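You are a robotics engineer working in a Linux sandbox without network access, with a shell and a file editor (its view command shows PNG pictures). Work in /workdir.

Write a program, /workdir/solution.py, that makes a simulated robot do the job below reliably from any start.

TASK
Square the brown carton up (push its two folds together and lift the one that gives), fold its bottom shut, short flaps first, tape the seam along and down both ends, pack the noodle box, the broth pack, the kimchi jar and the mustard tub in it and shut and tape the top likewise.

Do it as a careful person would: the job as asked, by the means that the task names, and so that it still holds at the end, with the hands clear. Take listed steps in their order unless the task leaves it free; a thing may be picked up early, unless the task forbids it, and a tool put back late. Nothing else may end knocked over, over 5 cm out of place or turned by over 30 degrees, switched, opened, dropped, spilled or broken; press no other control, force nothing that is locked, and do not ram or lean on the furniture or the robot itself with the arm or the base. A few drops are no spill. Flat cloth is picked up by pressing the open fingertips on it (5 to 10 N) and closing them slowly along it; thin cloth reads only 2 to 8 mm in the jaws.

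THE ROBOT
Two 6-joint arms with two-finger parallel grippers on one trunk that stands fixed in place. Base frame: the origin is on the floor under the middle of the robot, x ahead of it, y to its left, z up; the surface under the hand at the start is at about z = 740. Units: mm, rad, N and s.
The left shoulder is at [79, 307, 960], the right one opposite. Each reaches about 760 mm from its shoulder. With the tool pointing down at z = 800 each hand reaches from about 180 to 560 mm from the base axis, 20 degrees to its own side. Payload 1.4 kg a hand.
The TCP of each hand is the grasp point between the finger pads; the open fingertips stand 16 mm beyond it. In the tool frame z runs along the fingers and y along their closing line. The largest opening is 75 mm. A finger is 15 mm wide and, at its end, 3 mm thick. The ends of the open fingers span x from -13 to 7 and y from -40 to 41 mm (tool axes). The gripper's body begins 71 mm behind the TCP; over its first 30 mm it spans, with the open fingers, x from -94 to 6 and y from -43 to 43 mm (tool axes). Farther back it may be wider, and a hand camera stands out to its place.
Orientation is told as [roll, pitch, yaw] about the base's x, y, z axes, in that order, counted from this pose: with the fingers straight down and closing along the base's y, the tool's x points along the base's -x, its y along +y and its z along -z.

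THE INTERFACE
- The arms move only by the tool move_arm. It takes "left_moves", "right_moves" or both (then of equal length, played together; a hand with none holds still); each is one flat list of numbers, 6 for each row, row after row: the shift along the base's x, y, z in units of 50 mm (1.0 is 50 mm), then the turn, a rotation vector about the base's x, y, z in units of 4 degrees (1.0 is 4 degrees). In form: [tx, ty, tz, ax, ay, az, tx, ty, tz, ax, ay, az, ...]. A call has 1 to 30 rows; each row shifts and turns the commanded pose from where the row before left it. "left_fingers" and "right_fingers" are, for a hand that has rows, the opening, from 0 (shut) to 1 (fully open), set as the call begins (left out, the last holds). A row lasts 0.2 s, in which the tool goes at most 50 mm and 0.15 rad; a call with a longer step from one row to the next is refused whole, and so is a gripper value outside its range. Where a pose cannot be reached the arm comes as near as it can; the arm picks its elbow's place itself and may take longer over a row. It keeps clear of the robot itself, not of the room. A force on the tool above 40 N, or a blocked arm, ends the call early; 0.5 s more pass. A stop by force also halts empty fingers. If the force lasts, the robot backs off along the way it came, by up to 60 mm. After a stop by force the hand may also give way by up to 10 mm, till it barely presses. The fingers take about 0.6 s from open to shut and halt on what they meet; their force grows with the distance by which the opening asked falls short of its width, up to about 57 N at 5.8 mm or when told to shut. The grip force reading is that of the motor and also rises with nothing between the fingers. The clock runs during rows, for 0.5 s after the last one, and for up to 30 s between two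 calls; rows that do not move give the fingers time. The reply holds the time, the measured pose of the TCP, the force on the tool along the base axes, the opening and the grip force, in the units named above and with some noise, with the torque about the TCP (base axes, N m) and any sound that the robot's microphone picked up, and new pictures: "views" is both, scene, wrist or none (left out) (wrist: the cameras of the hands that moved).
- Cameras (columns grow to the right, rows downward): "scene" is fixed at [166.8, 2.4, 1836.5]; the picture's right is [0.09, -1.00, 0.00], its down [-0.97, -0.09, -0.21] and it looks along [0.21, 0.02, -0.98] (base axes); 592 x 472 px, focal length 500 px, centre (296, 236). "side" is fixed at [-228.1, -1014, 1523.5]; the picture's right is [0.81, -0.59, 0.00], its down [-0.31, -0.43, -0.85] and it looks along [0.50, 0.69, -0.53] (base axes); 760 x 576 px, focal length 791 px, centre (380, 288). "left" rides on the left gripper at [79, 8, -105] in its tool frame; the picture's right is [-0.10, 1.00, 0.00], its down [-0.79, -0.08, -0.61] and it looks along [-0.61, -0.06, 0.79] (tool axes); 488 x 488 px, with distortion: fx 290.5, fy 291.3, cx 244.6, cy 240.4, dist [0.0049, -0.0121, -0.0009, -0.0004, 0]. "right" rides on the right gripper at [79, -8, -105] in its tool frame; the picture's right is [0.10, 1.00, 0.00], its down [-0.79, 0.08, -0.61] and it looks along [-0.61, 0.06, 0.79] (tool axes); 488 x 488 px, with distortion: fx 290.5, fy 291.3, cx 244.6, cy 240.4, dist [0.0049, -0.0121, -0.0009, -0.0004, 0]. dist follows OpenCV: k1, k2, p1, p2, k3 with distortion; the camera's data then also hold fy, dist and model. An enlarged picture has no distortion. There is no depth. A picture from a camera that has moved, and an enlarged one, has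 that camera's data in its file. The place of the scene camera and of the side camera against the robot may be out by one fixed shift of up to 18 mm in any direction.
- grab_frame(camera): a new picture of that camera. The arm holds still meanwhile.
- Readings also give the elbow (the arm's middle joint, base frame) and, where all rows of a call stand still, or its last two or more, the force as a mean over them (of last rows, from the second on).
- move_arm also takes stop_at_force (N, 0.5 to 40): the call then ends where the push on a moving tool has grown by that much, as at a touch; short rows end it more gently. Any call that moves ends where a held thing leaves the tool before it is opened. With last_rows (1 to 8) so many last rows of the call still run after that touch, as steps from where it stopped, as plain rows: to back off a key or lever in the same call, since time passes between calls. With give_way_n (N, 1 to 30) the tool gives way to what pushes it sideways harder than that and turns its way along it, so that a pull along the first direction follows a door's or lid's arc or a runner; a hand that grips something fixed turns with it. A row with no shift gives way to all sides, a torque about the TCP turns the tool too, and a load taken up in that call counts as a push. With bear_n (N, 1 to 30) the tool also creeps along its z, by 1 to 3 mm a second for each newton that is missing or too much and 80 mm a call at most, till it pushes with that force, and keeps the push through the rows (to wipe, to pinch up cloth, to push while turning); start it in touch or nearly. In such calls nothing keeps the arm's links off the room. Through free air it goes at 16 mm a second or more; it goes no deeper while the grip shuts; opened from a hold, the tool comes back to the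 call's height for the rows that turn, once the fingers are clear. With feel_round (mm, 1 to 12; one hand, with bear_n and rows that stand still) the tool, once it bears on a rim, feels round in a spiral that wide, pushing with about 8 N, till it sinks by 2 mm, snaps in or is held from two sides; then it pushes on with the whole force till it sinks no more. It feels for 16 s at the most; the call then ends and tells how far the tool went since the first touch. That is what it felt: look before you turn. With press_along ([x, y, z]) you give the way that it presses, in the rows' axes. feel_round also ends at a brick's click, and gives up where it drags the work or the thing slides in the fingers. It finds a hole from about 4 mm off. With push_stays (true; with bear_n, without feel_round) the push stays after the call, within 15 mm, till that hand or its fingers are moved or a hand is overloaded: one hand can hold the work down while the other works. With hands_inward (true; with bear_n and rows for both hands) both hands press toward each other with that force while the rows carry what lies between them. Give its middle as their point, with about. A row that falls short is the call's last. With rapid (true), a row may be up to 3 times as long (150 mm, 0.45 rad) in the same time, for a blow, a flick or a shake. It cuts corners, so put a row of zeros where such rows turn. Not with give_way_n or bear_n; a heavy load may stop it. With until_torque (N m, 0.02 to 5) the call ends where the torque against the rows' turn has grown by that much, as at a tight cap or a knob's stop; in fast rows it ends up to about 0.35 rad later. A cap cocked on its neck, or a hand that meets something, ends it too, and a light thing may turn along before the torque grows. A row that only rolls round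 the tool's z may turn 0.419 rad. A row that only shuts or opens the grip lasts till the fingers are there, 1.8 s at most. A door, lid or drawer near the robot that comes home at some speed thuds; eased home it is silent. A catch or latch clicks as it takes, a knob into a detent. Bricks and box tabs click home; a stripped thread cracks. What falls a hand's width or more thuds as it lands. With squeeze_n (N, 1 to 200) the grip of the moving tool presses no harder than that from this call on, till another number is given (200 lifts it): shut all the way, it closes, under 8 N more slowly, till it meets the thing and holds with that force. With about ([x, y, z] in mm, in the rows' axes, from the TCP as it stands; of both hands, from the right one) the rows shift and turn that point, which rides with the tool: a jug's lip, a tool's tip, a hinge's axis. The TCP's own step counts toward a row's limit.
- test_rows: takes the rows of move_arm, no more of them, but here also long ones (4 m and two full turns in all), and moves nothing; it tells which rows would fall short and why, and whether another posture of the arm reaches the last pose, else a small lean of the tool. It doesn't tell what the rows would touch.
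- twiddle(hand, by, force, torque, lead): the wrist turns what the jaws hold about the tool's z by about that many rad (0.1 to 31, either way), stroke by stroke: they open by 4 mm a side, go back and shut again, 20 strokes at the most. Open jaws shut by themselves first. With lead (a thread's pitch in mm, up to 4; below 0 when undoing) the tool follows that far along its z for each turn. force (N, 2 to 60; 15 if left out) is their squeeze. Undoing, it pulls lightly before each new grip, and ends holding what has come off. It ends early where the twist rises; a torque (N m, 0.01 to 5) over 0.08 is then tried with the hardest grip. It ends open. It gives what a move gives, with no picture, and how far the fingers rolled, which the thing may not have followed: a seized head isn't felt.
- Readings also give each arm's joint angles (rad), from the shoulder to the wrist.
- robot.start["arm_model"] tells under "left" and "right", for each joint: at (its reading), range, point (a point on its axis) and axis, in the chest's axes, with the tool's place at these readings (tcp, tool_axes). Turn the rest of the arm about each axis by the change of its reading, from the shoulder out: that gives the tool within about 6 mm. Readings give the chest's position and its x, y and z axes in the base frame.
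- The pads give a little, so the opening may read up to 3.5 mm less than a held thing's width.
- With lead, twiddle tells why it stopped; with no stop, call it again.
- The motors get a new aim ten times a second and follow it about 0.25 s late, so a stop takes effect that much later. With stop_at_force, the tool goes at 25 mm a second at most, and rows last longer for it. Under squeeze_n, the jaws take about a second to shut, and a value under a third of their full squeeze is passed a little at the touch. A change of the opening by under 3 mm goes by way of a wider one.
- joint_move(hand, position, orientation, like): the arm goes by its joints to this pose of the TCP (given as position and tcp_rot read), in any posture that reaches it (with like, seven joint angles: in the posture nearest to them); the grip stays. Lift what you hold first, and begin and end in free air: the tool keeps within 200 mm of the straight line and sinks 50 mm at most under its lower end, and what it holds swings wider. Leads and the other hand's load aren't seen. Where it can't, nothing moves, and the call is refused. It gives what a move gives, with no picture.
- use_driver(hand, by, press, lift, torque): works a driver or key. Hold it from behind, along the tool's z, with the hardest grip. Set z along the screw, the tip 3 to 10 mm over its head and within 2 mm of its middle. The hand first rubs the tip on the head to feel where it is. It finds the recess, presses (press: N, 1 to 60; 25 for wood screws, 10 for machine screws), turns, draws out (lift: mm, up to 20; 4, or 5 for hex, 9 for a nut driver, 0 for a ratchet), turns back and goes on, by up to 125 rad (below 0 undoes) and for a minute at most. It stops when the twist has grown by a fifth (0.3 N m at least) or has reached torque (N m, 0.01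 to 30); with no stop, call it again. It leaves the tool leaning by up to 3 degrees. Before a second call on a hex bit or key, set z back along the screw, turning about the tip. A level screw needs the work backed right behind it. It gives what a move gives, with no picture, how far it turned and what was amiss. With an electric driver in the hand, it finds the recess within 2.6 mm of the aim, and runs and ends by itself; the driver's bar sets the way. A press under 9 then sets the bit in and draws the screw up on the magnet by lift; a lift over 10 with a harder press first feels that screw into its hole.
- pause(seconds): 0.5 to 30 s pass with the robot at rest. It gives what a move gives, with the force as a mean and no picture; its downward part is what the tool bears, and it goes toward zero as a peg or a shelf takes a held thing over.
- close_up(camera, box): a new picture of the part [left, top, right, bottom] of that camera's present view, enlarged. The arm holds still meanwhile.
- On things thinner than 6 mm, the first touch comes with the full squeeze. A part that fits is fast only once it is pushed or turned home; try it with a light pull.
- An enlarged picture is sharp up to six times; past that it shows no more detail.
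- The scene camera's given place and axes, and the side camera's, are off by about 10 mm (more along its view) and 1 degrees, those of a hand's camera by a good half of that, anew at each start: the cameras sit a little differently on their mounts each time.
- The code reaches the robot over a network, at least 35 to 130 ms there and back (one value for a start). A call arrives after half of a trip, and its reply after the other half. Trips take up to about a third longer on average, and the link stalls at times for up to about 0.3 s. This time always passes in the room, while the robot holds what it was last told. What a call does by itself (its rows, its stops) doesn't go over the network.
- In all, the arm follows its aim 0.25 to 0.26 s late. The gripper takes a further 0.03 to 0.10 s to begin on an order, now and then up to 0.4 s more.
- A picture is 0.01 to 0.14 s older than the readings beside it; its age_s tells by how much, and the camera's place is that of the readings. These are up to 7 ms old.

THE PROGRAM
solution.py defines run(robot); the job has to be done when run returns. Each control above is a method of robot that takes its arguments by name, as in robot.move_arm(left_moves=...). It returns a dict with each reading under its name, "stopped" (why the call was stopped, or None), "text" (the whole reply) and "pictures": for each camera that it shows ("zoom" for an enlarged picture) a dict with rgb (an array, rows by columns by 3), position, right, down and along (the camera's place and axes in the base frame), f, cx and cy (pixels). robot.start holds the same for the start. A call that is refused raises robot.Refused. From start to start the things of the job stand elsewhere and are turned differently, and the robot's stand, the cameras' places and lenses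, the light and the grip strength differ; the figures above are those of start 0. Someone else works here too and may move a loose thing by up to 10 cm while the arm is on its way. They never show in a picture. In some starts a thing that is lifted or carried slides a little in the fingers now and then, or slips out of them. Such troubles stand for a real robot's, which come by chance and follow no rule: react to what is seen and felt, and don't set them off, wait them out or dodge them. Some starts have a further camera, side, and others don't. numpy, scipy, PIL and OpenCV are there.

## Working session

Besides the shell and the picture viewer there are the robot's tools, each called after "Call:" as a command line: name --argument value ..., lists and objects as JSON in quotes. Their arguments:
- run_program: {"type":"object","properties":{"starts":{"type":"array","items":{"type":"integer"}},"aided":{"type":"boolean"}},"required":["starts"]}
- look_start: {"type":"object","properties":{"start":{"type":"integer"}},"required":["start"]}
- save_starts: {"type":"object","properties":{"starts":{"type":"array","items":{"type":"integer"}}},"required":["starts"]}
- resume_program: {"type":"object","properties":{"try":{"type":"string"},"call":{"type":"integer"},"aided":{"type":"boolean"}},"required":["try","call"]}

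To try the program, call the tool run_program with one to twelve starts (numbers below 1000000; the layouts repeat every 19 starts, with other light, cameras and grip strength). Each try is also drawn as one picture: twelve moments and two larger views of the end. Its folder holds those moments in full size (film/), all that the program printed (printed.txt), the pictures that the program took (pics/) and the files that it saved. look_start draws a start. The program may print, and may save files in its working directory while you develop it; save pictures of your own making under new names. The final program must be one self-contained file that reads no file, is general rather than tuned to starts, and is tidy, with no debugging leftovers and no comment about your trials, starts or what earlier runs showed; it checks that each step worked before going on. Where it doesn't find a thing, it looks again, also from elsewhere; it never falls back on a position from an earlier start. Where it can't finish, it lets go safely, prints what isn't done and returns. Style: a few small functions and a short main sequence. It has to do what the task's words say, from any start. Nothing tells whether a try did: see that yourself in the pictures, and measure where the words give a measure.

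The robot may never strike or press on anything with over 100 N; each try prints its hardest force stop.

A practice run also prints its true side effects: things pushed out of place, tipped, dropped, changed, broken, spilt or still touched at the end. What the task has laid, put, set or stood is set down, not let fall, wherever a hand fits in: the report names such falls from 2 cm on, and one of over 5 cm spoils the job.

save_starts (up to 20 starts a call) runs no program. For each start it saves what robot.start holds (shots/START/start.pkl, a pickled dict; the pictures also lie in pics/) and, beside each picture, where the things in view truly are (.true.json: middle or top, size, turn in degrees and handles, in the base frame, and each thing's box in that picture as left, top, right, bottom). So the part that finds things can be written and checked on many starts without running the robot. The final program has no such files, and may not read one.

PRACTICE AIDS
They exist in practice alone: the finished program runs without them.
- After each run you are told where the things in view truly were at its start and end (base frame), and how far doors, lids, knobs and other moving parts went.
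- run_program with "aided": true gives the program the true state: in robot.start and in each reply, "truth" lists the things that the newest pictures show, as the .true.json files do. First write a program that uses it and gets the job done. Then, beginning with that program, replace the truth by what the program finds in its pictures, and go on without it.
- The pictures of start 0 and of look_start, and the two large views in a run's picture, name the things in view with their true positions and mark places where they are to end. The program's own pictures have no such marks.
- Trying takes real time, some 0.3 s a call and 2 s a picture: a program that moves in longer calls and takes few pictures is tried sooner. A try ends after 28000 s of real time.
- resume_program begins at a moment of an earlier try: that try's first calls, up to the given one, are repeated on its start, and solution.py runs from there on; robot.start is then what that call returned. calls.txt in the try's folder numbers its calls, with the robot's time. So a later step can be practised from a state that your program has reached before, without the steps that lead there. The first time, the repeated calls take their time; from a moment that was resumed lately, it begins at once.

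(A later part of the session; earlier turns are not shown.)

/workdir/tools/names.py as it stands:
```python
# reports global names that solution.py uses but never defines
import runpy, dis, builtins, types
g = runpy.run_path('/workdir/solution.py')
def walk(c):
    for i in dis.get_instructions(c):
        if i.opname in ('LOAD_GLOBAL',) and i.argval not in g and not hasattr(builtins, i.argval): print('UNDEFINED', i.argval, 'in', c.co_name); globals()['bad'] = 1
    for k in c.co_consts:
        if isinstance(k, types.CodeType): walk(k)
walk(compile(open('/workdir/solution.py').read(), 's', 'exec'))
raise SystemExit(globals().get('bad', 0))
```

```bash
cd /workdir; ls; wc -l src/*.py; cat build.sh
```

```text
build.sh
ed.py
exp
last.sh
lg.sh
mt.sh
mv.sh
old
pics
pv.sh
runs
shots
solution.py
src
start0
states
sum.sh
tools
tp.sh
view
  269 src/carton.py
  212 src/dev.py
  267 src/goods.py
  194 src/kin.py
  101 src/main.py
  212 src/motion.py
  191 src/scene.py
  280 src/tape.py
  174 src/vision.py
 1900 total
#!/bin/bash
# build.sh [final | extra files...] : concatenates src files into solution.py
cd /workdir; S="src/kin.py src/motion.py src/vision.py src/scene.py src/goods.py src/carton.py src/tape.py src/main.py"
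if [ "$1" = final ]; then cat $S > solution.py; else cat $S src/dev.py "$@" > solution.py; fi
mkdir -p /tmp/chk; cd /tmp/chk; python3 -c "import runpy; assert runpy.run_path('/workdir/solution.py')['run']" && python3 /workdir/tools/names.py && echo built
```

```bash
cd /workdir; cat src/goods.py
```

```text
# ---------------------------------------------------------------- handling the groceries

def filled(*parts):
    """The corners of convex parts and points between them."""
    return np.unique(np.vstack([(part + (part[:, None] - part) * k / 3).reshape(-1, 3) for part in parts for k in (0, 1)]), axis=0)


HAND_BODY = filled(block(102, 86, 23, vec(-47, 0, -85)), block(34, 50, 34, vec(80, 0, -139)), block(70, 70, 100, vec(-44, 0, -230)))
OPEN_FINGERS = np.vstack([filled(finger(side, OPENING)[1::2]) for side in (-1, 1)] + [block(101, 124, 10, vec(-45, 0, -62))])
OPEN_HAND = np.vstack([HAND_BODY, OPEN_FINGERS])
GRIP_DEPTH, SQUEEZE, CARRY_HEIGHT, RIM = 19, 45, 875, TABLE + UPRIGHT + FLAP

# Where each thing goes: toward the robot from the carton's middle, the height of what it stands on, how far it may be
# off along and across the carton, the azimuth of the hand's camera, and the earlier thing that shows how the hand errs.
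# Last, the fingertips' way in, along the carton and above the table: the hand is nearly as long as the carton, so each
# of its ends enters by a sidestep. The tall stacks stand in the middle, where the short flaps pass them.
Berth = namedtuple('Berth', 'across floor play camera like way')
PACKING = {'noodle box': Berth(-20, 8, (25, 9), -90, None, [(0, 155), (-16, 135), (-16, 105), (14, 98), (14, 58), (0, 55)]),
           'broth pack': Berth(40, 4, (9, 8), 180, 'noodle box', [(0, 180), (0, 97), (0, 70)]),
           'kimchi jar': Berth(-20, 42, (5, 12), -90, 'noodle box', [(0, 180), (-16, 145), (-16, 110), (0, 104)]),
           'mustard tub': Berth(40, 68, (8, 12), 180, 'broth pack', [(0, 160), (0, 115)])}


def footprint(name, place):
    length, width, _ = GROCERIES[name].size
    if GROCERIES[name].period == 1:
        return place.world(np.vstack([drum(length * k / 2, 0)[::2] for k in range(3)]))
    return place.world(np.array([(a, b, 0) for a in np.linspace(-0.5, 0.5, 11) * length for b in np.linspace(-0.5, 0.5, 4) * width]))


def obstacles(scene, but):
    """The carton, the robot's platform and the groceries other than one."""
    zones = [PLATFORM, Zone(scene.carton, *scene.shape.size)]
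    for name, place in scene.things.items():
        if name != but and place:
            length, width, height = GROCERIES[name].size
            round_one = GROCERIES[name].period == 1
            zones.append(Zone(place, 0, 0, height, width / 2) if round_one else Zone(place, length, width, height))
    return zones


def grasps(name, leans=(0,), rolls=(0,)):
    """Ways to grip a thing from above, each as its awkwardness, the fingertips' place and the tool's axes in its frame."""
    length, _, height = GROCERIES[name].size
    step = 20 if GROCERIES[name].period == 1 else 180 if length > OPENING else 90
    return [(lean / 10 + abs(roll) / 2, (height - GRIP_DEPTH - lean / 5) * Z,
             turn(Z, azimuth) @ turn(Y, -lean) @ turn(X, roll) @ DOWN)
            for lean, roll, azimuth in product(leans, rolls, range(0, 360, step))]


def effort(scene, hand, zones, place, grasp, margin=0):
    """How awkward a grasp is at a place, by its lean and by what the hand comes near; infinite where it cannot be made."""
    awkward, P, R = grasp[0], place.world(grasp[1]), place.axes @ grasp[2]
    if not hand.reaches(P, R, margin=margin):
        return np.inf
    points = P + (OPEN_HAND - TIP) @ R.T
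    gap = min(points[:, 2].min() - TABLE, *[zone.gap(points) - margin for zone in zones])
    behind = (scene.leaflet.local(points) @ vec(1, 0, -0.45)).max()
    return np.inf if gap < 3 else awkward + max(15 - gap, 0) / 2 + np.clip(behind + margin + 15, 0, 50) / 5


def packing_grasp(scene, name, place, margin=0):
    """The best upright grasp of the right hand that suits the thing's place in the carton, or None."""
    zones, choices = obstacles(scene, name), grasps(name)[1::2] if name == 'broth pack' else grasps(name)
    costs = [effort(scene, scene.rig.right, zones, place, grasp, margin) for grasp in choices]
    return choices[np.argmin(costs)] if min(costs) < 6 else None


def plan_move(scene, name, drawback):
    """A grasp of the left hand and the best free place to which it can bring a thing with it, or None."""
    hand, start, zones = scene.rig.left, scene.things[name], obstacles(scene, name)
    picks = [(effort(scene, hand, zones, start, grasp), grasp) for grasp in grasps(name, range(0, 51, 10), (0, -10, 10))]
    picks = sorted((pick for pick in picks if pick[0] < np.inf), key=lambda pick: pick[0])[:12]
    best = (np.inf, None)
    spots = sorted(product(range(200, 640, 12), range(-60, 420, 12)), key=lambda spot: start.distance(Frame(*spot)))
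    for spot, by in product(spots if picks else [], sorted(range(-90, 91, 15), key=abs)):
        place = Frame(*spot, start.azimuth + by)
        way = start.distance(place) / 60 + abs(by) / 60 + max(norm(place.origin[:2] - SHOULDER['left'][:2]) - 440, 0) / 20
        if way + picks[0][0] >= best[0]:
            continue
        points = footprint(name, place)
        room = min(scene.room_at(points), min(zone.gap(points) for zone in zones) - 6)
        way += drawback(place) + max(24 - room, 0) / 2 if room > 9 else np.inf
        for cost, grasp in picks:
            if way + cost < best[0]:
                cost += way + effort(scene, hand, zones, place, grasp) - grasp[0]
                best = min(best, (cost, (grasp, place)), key=lambda plan: plan[0])
    return best[1]


def locate(scene, name):
    """Where a thing stands; if the scene camera has not seen it, the left hand goes looking."""
    if scene.things[name] is None:
        places = [Frame(x, scene.carton.origin[1] + y) for y in (260, 430) for x in (380, 560, 260)]
        scene.things[name] = scene.search(scene.rig.left, GROCERIES[name], places)
        check(scene.things[name], 'the %s is not in sight' % name)
    return scene.things[name]


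def pick_up(scene, hand, name, grasp, height):
    """Close in on a thing by the hand's camera, till two looks agree, and grip it."""
    shape, place = GROCERIES[name], scene.things[name]

    def behind(distance):
        R = place.axes @ grasp[2]
        P = place.world(grasp[1]) - distance * R[:, 2]
        return P, hand.leaned(P, R)

    hand.go(*hand.route(*behind(70), height), jaws=OPENING)
    for radius, share, distances in ((130, 1, (70, 32)), (45, 1, [32]), (45, 0.7, [32]), (45, 0.5, [32])):
        seen = scene.close_view(hand).find(shape, place, radius, 20, 3, doubt=0.75 if shape.colour == 'blue' else 0.5)
        scene.things[name] = seen and Frame(*seen.origin[:2], seen.azimuth)
        check(seen and seen.distance(place) < 45 and abs(seen.azimuth - place.azimuth) < 20, 'the %s is not where it was' % name)
        hand.table, agreed = np.clip(seen.origin[2], TABLE - 1, TABLE + 10), seen.distance(place) < 6 and len(distances) == 1
        place = place.toward(Frame(*seen.origin[:2], seen.azimuth, hand.table), share)
        hand.go(*[hand.pose(*behind(distance)) for distance in distances], speed=90)
        if agreed:
            break
    check(hand.go(hand.pose(*behind(0)), stop_at_force=12) or hand.where()[2] < behind(8)[0][2], 'the fingers landed on the %s' % name)
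    take_hold(hand, name, behind(0))


def take_hold(hand, name, source):
    hand.grip(0, rows=7, squeeze_n=SQUEEZE)
    check(abs(hand.width - GROCERIES[name].size[:2]).min() < 7, 'the fingers missed the %s' % name)
    hand.holds, hand.source = name, source


def let_go(hand, drop, highest=np.inf):
    """Lower what a hand holds till it stands, which it should within a drop, and open the jaws a little."""
    check(hand.width > 25, 'the %s slipped out of the fingers' % hand.holds)
    check(hand.lower(drop, 4)[2] < highest, 'the %s would not go down to its place' % hand.holds)
    hand.grip(hand.width + 10, rows=3)
    hand.holds = None


def put_back(hand):
    """Set what a hand holds down where it was picked up."""
    P, R = hand.source
    hand.go(*hand.route(P + 12 * Z, R, max(hand.where()[2], RIM + 80)), speed=120)
    let_go(hand, 40)


def move_aside(scene, name, drawback):
    hand = scene.rig.left
    locate(scene, name)
    plan = plan_move(scene, name, drawback)
    check(plan, 'there is no room to move the %s' % name)
    grasp, place = plan
    pick_up(scene, hand, name, grasp, CARRY_HEIGHT)
    P, R = place.world(grasp[1]) + (hand.table - TABLE + 12) * Z, place.axes @ grasp[2]
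    hand.go(*hand.route(P, R, P[2] + 70), speed=150)
    let_go(hand, 40)
    scene.things[name] = place
    hand.leave(-45 * R[:, 2], speed=100)
    hand.go(*hand.rise(CARRY_HEIGHT))
    scene.find_carton()


def make_room(scene, name, drawback, crowds, keep=()):
    """As long as a thing cannot be moved, clear the others out of ever wider zones."""
    for zones in crowds:
        if plan_move(scene, name, drawback):
            return
        clear(scene, zones, [*keep, name])


def clear(scene, zones, keep=(), within=0):
    """Move the groceries that stand in or close to these zones, if possible to where they will not be in the way again."""
    def gap(name, place, zones):
        return min(zone.gap(footprint(name, place)) for zone in zones)

    def drawback(place):
        return np.inf if gap(name, place, zones + [turning_zone(scene)]) < 10 else 4 * (gap(name, place, [handover_zone(scene)]) < 10)

    for name in sorted(scene.things, key=lambda name: -locate(scene, name).origin[1]):
        if name not in keep and gap(name, scene.things[name], zones) <= within:
            crowds = [zones + [Zone(scene.things[name], *GROCERIES[name].size[:2], margin=margin)] for margin in (45, 90)]
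            make_room(scene, name, drawback, crowds, keep)
            persist(scene, move_aside, name, drawback)


def turning_zone(scene):
    return Zone(scene.station, 0, 0, margin=165)


def handover_zone(scene, margin=0):
    return Zone(scene.station.moved(205, 50), 90, 170, margin=margin)


def bring_near(scene, name):
    """Have the left hand bring a thing to where the right one can grip it for packing."""
    def drawback(place):
        if place.origin[1] > 200 or not packing_grasp(scene, name, place):
            return np.inf
        return next((8 - margin for margin in (8, 4) if packing_grasp(scene, name, place, margin)), 10)

    make_room(scene, name, drawback, [[handover_zone(scene, margin)] for margin in (0, 30, 60)])
    move_aside(scene, name, drawback)


def find_packed(scene, name):
    berth = PACKING[name]
    return scene.find_inside(GROCERIES[name], scene.carton.moved(0, berth.across, berth.floor))


def in_carton(scene, name):
    """The tool's axes for packing a thing, and the point of the tool under that thing."""
    return aim(-Z, scene.carton.moved(by=PACKING[name].camera - 90).along), TIP + (GROCERIES[name].size[2] - GRIP_DEPTH) * Z


def fetch(scene, name):
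    """Pick a thing up with the right hand and carry it over the carton."""
    turn_to(scene, UPRIGHT, 90, 9, leeway=4)
    for _ in range(2):
        if not packing_grasp(scene, name, locate(scene, name)):
            bring_near(scene, name)
    hand, grasp = scene.rig.right, packing_grasp(scene, name, scene.things[name])
    check(grasp, 'the right hand cannot grip the %s' % name)
    pick_up(scene, hand, name, grasp, RIM + 35)
    R, foot = in_carton(scene, name)
    hand.go(*hand.route(scene.carton.at(0, PACKING[name].across / 2, UPRIGHT + 45) - scene.errors[name], R, RIM + 25, foot), speed=150)


def take_again(scene, name, seen):
    """Grip a thing that stands in the carton, and lift it a little."""
    hand, (R, foot) = scene.rig.right, in_carton(scene, name)
    P = seen - scene.errors[name] + (hand.table - TABLE) * Z
    hand.go(*hand.route(P + 30 * Z, R, RIM + 15, foot), jaws=GROCERIES[name].size[int(name == 'noodle box')] + 15)
    hand.go(hand.pose(P, R, point=foot), stop_at_force=12)
    take_hold(hand, name, (hand.where(), R))
    hand.shift(20 * Z, speed=60)


def stow(scene, name):
    """Lower a thing to its berth, let go, and look how far from the hand's readings it stands."""
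    hand, berth, (R, foot) = scene.rig.right, PACKING[name], in_carton(scene, name)
    way = [scene.carton.at(along, berth.across, hand.table - TABLE + z) - scene.errors[name] for along, z in berth.way]
    way = [P for P in way[:-1] if P[2] < hand.where()[2] + 15] + way[-1:]
    hand.go(*[hand.pose(P, hand.leaned(P, R)) for P in way], speed=80)
    standing = hand.table + berth.floor + (foot - TIP)[2]
    let_go(hand, hand.where()[2] - standing + 25, standing + 24)
    scene.things.pop(name, None)
    left_at = hand.where(foot)
    hand.go(*hand.rise(RIM + 35), speed=120)
    scene.find_carton()
    seen = find_packed(scene, name)
    if seen is not None:
        change = (seen - left_at - scene.errors[name]) * (1, 1, 0)
        scene.errors[name] = scene.errors[name] + change - 0.5 * (change @ R[:, 0]) * R[:, 0]


def pack(scene, name):
    """Put a thing into the carton, look where it came to stand, and set that right; one that fell in is set down anew."""
    berth = PACKING[name]
    scene.errors.setdefault(name, scene.errors.get(berth.like, ZERO))
    if name in scene.things and (scene.things[name] or find_packed(scene, name) is None):
        fetch(scene, name)
        stow(scene, name)
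    for _ in range(3):
        seen = find_packed(scene, name)
        if seen is None or name not in scene.things and np.all(abs(scene.carton.local(seen)[:2] - (0, berth.across)) < berth.play):
            return
        take_again(scene, name, seen)
        stow(scene, name)
```

```bash
cd /workdir; cat src/main.py; cat src/dev.py; cat exp/steps2.py
```

```text
# ---------------------------------------------------------------- the job

TRIES = 6


def back_off(scene):
    """After a mishap: set down what is still held, and take the hands up and away."""
    scene.rig.pause(1)
    for hand in scene.rig.hands:
        if hand.holds and hand.width > 15:
            put_back(hand) if hand.holds in GROCERIES else scene.gun.put_down()
        elif hand.holds in scene.things:
            scene.things[hand.holds] = None
        elif hand.holds == 'tape gun':
            scene.gun.fell()
        hand.holds, hand.weight = None, 0
        if not hand.parked:
            hand.relax()
            hand.grip(max(hand.width + 12, 30))
            hand.leave(-45 * hand.axes[:, 2], speed=100)
            hand.go(*hand.rise(TABLE + scene.shape.size[2] + 60))
    scene.rig.park()


def worked(scene, step, *args):
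    try:
        step(scene, *args)
        return True
    except (Failed, scene.rig.robot.Refused) as mishap:
        print('Mishap:', mishap)
        return False


def attempt(scene, step, *args):
    """Do a step; after a mishap, back off and give False."""
    if worked(scene, step, *args):
        return True
    check(any(worked(scene, back_off) for _ in range(4)), 'the hands could not back off')
    return False


def persist(scene, step, *args):
    """Do a step that checks itself; if it fails, look again and repeat it."""
    for _ in range(TRIES):
        if attempt(scene, step, *args):
            return
        if scene.station:
            scene.find_carton()
    raise Failed('it failed %d times' % TRIES)


def change(scene, after, step, *args):
    """Do a step till the carton is seen in the state that it should leave it in."""
    before = scene.state
    for _ in range(TRIES):
        scene.find_carton(*((after, before) if attempt(scene, step, *args) else (before, after)))
        if scene.state is after:
            return
    raise Failed('the carton stayed as it was')


def survey(scene):
    """Place the scene camera, and find the carton, the groceries, the table's limits and the tape gun."""
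    scene.place_camera()
    scene.look()
    flat = scene.view.find(FLAT, scene.carton, 300)
    check(flat, 'the flat carton is not in sight')
    scene.carton = Frame(*flat.origin[:2], flat.azimuth)
    scene.find_limits()
    scene.find_decoys()
    scene.mark_bare(FLAT, scene.carton)
    scene.find_groceries()
    scene.gun = Gun(scene)
    choose_station(scene)


JOB = [('find the things', persist, survey),
       ('square the carton up', change, lying(UPTURNED), square_up),
       ('stand it bottom up', change, standing(UPTURNED + FLAP), stand_up, UPTURNED),
       ('fold the short bottom flaps', persist, fold_short_flaps, UPTURNED),
       ('fold the long bottom flaps', persist, fold_long_flaps, UPTURNED),
       ('tape the bottom', persist, tape, UPTURNED, 6),
       ('turn the carton over', turn_over),
       *[('pack the ' + name, persist, pack, name) for name in PACKING],
       ('fold the short top flaps', persist, fold_short_flaps, UPRIGHT),
       ('fold the long top flaps', persist, fold_long_flaps, UPRIGHT),
       ('tape the top', persist, tape, UPRIGHT, 9),
       ('put the tape gun back', persist, put_gun_back)]


def run(robot):
    scene = Scene(Rig(robot))
    for k, (_, driver, *step) in enumerate(JOB):
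        try:
            driver(scene, *step)
        except (Failed, robot.Refused) as mishap:
            print('Stopped, as %s. Not done: %s.' % (mishap, ', '.join(words for words, *_ in JOB[k:])))
            worked(scene, back_off)
            return


# ---- development helpers
import json, pickle, traceback, functools
np.set_printoptions(precision=1, suppress=True, linewidth=200)
_LOG = open('log.txt', 'a')
_RIG = []
def log(*a):
    print(*a, file=_LOG, flush=True)
def show(v):
    if isinstance(v, Frame): return 'F(%.0f,%.0f,%.0f|%.0f)' % (*v.origin, v.azimuth)
    if isinstance(v, np.ndarray): return str(np.round(v)).replace('. ', ' ').replace('.]', ']') if v.ndim == 1 else 'R'
    if isinstance(v, (tuple, list)): return '(' + ','.join(map(show, v[:4])) + ')'
    if isinstance(v, float): return '%.2f' % v
    if isinstance(v, (str, int, bool, np.bool_)) or v is None: return str(v)
    return v.side[0] if isinstance(v, Hand) else ''
def now(): return '%3.0f#%d' % (_RIG[0].last['t'], _RIG[0].robot.n) if _RIG else ''
def traced(owner, name, extra=None):
    f = owner[name] if isinstance(owner, dict) else getattr(owner, name)
    def g(*a, **k):
        head = name + ' ' + ' '.join(filter(None, map(show, a)))
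        try: r = f(*a, **k)
        except Exception as e:
            log(now(), head, 'FAILED', type(e).__name__, str(e)[:150]); raise
        log(now(), head, '->', show(r), extra(*a) if extra else '')
        return r
    if isinstance(owner, dict): owner[name] = g
    else: setattr(owner, name, g)
TRUTH = {}
class Counting:
    def __init__(self, robot, n=0):
        self.robot, self.n, self.start, self.Refused = robot, n, robot.start, robot.Refused
        self.note(robot.start)
    def note(self, r):
        self.seen = {t['name'].replace('brown carton ', ''): t for t in r.get('truth', [])}
        TRUTH.update(self.seen)
    def __getattr__(self, name):
        def call(**k):
            self.n += 1
            r = self.latest = getattr(self.robot, name)(**k); self.note(r)
            return r
        return call
_MOVES = open('moves.txt', 'a')
_BOX = [None]; _STRIP = []
def boxtruth():
    T = _RIG[0].robot.seen
    for a, b in (('front wall', 'back wall'), ('left wall', 'right wall')):
        if a in T and b in T:
            c = (vec(*T[a]['centre']) + T[b]['centre']) / 2; d = vec(*T[b]['centre']) - T[a]['centre']
            v = np.r_[c, (azimuth_of(d) + (90 if a[0] == 'f' else 0)) % 180]
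            break
    else:
        t = T.get('inside top') or T.get('brown carton')
        if not t: return ''
        v = np.r_[t['centre'], t['yaw'] % 180]
    s = 'BOX' + show(v) + ' ' + ' '.join(x for x in angles().split('TRUE')[0].split() if not x.endswith('=90'))
    if s == _BOX[0]: return ''
    _BOX[0] = s
    return s
def true_roller():
    T = _RIG[0].robot.seen; g = T.get('red tape gun'); hand = _RIG[0].right
    if not g or 'front wall' not in T or 'back wall' not in T or not g.get('handles'): return ''
    c = (vec(*T['front wall']['centre']) + T['back wall']['centre']) / 2; d = vec(*T['back wall']['centre']) - T['front wall']['centre']
    box = Frame(*c[:2], azimuth_of(d) + 90, c[2] + 56).facing(_STRIP[0].seam.azimuth)
    H = vec(*g['handles'][0]); G = hand.axes @ Gun.WORK[1].T
    G = Rotation.from_rotvec(np.cross(unit(G @ vec(93.7, 17.6, 0)), unit(vec(*g['centre']) - H))).as_matrix() @ G
    return ' T' + show(box.local(H + G @ vec(234, -35, 0)))
_play = Rig.play
def _traced_play(rig, paths, *a, **k):
    try: return _play(rig, paths, *a, **k)
    finally:
        r = rig.last
        worst = {h: min(slack(h.side, *p) for p in path) for h, path in paths.items()}
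        s = ' | '.join('%s tip%s F%s w%.0f%s' % (h.side[0], show(h.where()), show(h.read('force')), h.width, ' SLACK%.2f' % worst[h] if worst[h] < 0.01 else '') for h in paths)
        if _STRIP and rig.right.holds == 'tape gun' and rig.right in paths: s += ' ROLLER' + show(_STRIP[0].where()) + true_roller()
        print(now(), traceback.extract_stack()[-3].name, s, str(r['stopped'] or '').replace('the force on the tool changed by as much as was asked', 'TOUCH')[:45 if 'asked' in str(r['stopped']) else 130], *[l for l in r['text'].split('\n') if 'heard' in l or 'reach' in l], boxtruth(), file=_MOVES, flush=True)
Rig.play = _traced_play
def angles():
    T = _RIG[0].robot.seen; s = []
    for n in ('right wall', 'left wall'):
        if n in T: s.append('%s=%.0f' % (n[0] + 'W', T[n]['now']))
    for e in ('bottom', 'top'):
        s += ['%s=%.0f' % (n[0] + e[0].upper(), T[k]['now']) for n in ('left', 'right', 'front', 'back') for k in ['%s %s flap' % (n, e)] if k in T and abs(T[k]['now']) > 3]
    if 'front wall' in T and 'back wall' in T: s.append('TRUE' + show((vec(*T['front wall']['centre']) + T['back wall']['centre']) / 2))
    return ' '.join(s)
_N = [0]
def keep(tag, view, shapes=()):
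    im = cv2.resize(view.rgb[..., ::-1], None, fx=1.5, fy=1.5)
    for shape, f in shapes:
        if f:
            for u in view.project(view.outline([f.world(p) for p in shape.parts])[0]): cv2.circle(im, (int((u[0] + .5) * 1.5), int((u[1] + .5) * 1.5)), 1, (255, 0, 255), -1)
    _N[0] += 1
    cv2.imwrite('s%02d_%s.jpg' % (_N[0], tag), im)
_view = View.__init__
_PICS = []
def _view_init(self, picture, shift=ZERO):
    _view(self, picture, shift)
    self.rgb = picture['rgb'] if picture.get('dist') is None else cv2.undistort(picture['rgb'], self.lens, np.array(picture['dist'], float))
    self.number = _RIG[0].robot.n
View.__init__ = _view_init
_find = View.find
def _view_find(self, shape, *a, **k):
    f = _find(self, shape, *a, **k)
    if self.rgb.shape[0] == self.rgb.shape[1]:
        name = ([n for n, s in GROCERIES.items() if s is shape] + ['red tape gun'])[0]; t = TRUTH.get(name)
        log(now(), '  wrist', name[:8], show(f), 'true', t and (t.get('handles', [t['centre']])[0], t['yaw'], t['tilt']))
        keep(name[:3], self, [(shape, f)])
    return f
View.find = _view_find
_FITS = []
_match = Scene.match_carton
def _match_carton(scene, state):
    r = _match(scene, state); _FITS.append(r[0]); return r
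Scene.match_carton = _match_carton
def _after_carton(scene, *states):
    keep('box', scene.view, [(scene.shape, scene.carton)] + [(GROCERIES[n], f) for n, f in scene.things.items()])
    s = 'h%.0f misfit %s %s' % (scene.shape.size[2], ' '.join('%.1f' % f for f in _FITS), angles()); _FITS.clear()
    return s
import os, glob, time
class _P(pickle.Pickler):
    def persistent_id(self, o):
        if isinstance(o, type) and globals().get(o.__name__) is o and o.__module__ == __name__: return o.__name__
        if o is FLAT: return 'FLAT'
class _U(pickle.Unpickler):
    def persistent_load(self, name): return globals()[name]
def _key(r): return np.r_[r['t'], r['left_position'], r['right_position']]
def save(scene, k):
    rig = scene.rig; view, robot, last = scene.view, rig.robot, rig.last
    robot.pause(seconds=0.5); last = rig.last = robot.latest
    scene.view = rig.robot = rig.last = None
    name = '/workdir/states/%s_%d' % (os.path.basename(os.getcwd()), robot.n)
    with open(name + '.pkl', 'wb') as f: _P(f).dump((scene, k, robot.n, TRUTH))
    np.save(name + '.npy', _key(last))
    scene.view, rig.robot, rig.last = view, robot, last
    log(now(), '======== SAVED step', k)
def load(robot):
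    names = sorted(glob.glob('/workdir/states/*.npy'), reverse=True)
    name = min(names, key=lambda n: round(norm((np.load(n) - _key(robot.start)) * (3, 1, 1, 1, 1, 1, 1))))
    scene, k, n, truth = _U(open(name[:-3] + 'pkl', 'rb')).load()
    TRUTH.update(truth)
    scene.rig.robot, scene.rig.last = Counting(robot, n), robot.start
    _RIG[:] = [scene.rig]
    log('resumed', name, k, norm(np.load(name) - _key(robot.start)))
    scene.look()
    if scene.gun and scene.gun.grip: scene.gun.grip = Gun.WORK
    return scene, k
def stepper(upto=99, after={}):
    def run(robot):
        t0 = time.time()
        try:
            scene, k = load(robot) if robot.start['t'] > 1 else (Scene(Rig(robot)), 0)
            for k in range(k, min(upto, len(JOB))):
                _, driver, *step = JOB[k]
                driver(scene, *[globals().get(getattr(s, '__name__', ''), s) for s in step])
                if k in after: after[k](scene)
                save(scene, k + 1)
            log('DONE')
        except Exception:
            log(''.join(traceback.format_exc().splitlines(True)[-9:])[-600:])
            try: snap('fail')
            except Exception: pass
        log('real time %.0f' % (time.time() - t0))
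    return run
def snap(tag, camera='scene'):
    keep(tag, View(_RIG[0].picture(camera)))
_rig = Rig.__init__
def _rig_init(self, robot):
    _RIG[:] = [self]; _rig(self, Counting(robot))
Rig.__init__ = _rig_init
traced(Scene, 'find_carton', _after_carton)
traced(Scene, 'place_camera', lambda s: show(s.shift))
traced(Scene, 'find_limits', lambda s: show(s.leaflet) + show(s.edge))
traced(Hand, 'bear')
for _n in ('line_up', 'down_last_end', 'gauge'): traced(Strip, _n, lambda s, *a: show(s.seam) + ' roller' + show(s.roller - Gun.WORK[1].T @ (Gun.ROLLER - Gun.WORK[0])) + ' at' + show(s.where()))
for _n in ('seize', 'lay', 'take', 'put_down'): traced(Gun, _n, lambda s, *a: show(s.place) + ' w%.1f' % s.hand.width)
traced(globals(), 'survey', lambda s: show(s.station) + ' '.join(n[:3] + show(f) + str(TRUTH.get(n, {}).get('centre', '')) for n, f in s.things.items()))
traced(globals(), 'pick_up', lambda s, h, *a: 'w%.1f mount%s' % (h.width, show(h.mount)))
traced(globals(), 'let_go', lambda h, *a: show(h.where()))
def _packed_truth(scene, name):
    T = _RIG[0].robot.seen or TRUTH; t = T.get(name) or TRUTH.get(name)
    if not t or 'front wall' not in TRUTH or 'back wall' not in TRUTH: return ''
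    c = (vec(*TRUTH['front wall']['centre']) + TRUTH['back wall']['centre']) / 2; d = vec(*TRUTH['back wall']['centre']) - TRUTH['front wall']['centre']
    box = Frame(*c[:2], azimuth_of(d) + 90).facing(90); seen = _find_packed(scene, name)
    return 'local %s TRUE %s yaw %s tilt %s' % (seen is not None and show(scene.carton.local(seen)), show(box.local(vec(*t['centre']))), t['yaw'], t['tilt'])
_find_packed = find_packed
traced(globals(), 'find_packed', _packed_truth); traced(globals(), 'stow', lambda s, n: show(s.errors[n])); traced(globals(), 'take_again'); traced(Strip, 'stick', lambda s, *a: show(s.seam)); traced(Scene, 'is_shut')
for _n in ('pry', 'plan_move', 'drag', 'square_up', 'stand_up', 'fold_short_flaps', 'fold_long_flaps', 'swivel', 'lay_down', 'pack', 'hold_both_flaps', 'tape', 'back_off'): traced(globals(), _n)
_roll = Strip.aim
def _strip_aim(s, place, tilt, push=ZERO):
    _STRIP[:] = [s]; return _roll(s, place, tilt, push)
Strip.aim = _strip_aim
def photograph_ends(scene):
    box = scene.carton
    for hand in scene.rig.hands:
        end = box.at(hand.sign * 113, 0, scene.shape.size[2] - 30); out = hand.sign * box.along
        P = end + 150 * out + 60 * Z; R = hand.leaned(P, aim(slant(-out, 25), -out if False else out))
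        hand.go(*hand.route(P, R, TABLE + 300), jaws=OPENING)
        snap('end' + hand.side[0], hand.side)
        hand.go(*hand.rise(TABLE + 300))
    scene.rig.park()
def guarded(f):
    def run(robot):
        try: f(robot)
        except Exception: log(traceback.format_exc()[-700:])
    return run
_offset = fingertip_offset
def fingertip_offset(view, poses):
    d = _offset(view, poses); tips = np.vstack([finger(-1, 0), finger(1, 0)])
    fits = [view.fit([tips], p + d, R, vec(15, 15, 0.01, 0.01, 0.01, 3), 12, 'grey', 'not grey') for p, R in poses]
    log('tips', *[show(f[0] - p) + '%.2f' % f[2] for f, (p, R) in zip(fits, poses)])
    keep('tips', view, [(Shape([p + d + tips @ R.T], 1, '', 1), Frame(0, 0, 0, 0)) for p, R in poses])
    return d
def _ends(scene):
    if int(os.getcwd().split('start')[-1]) % 3 == 1:
        try: photograph_ends(scene)
        except Exception as e: log('ends failed', e); back_off(scene)
run = stepper(after={13: _ends})
```

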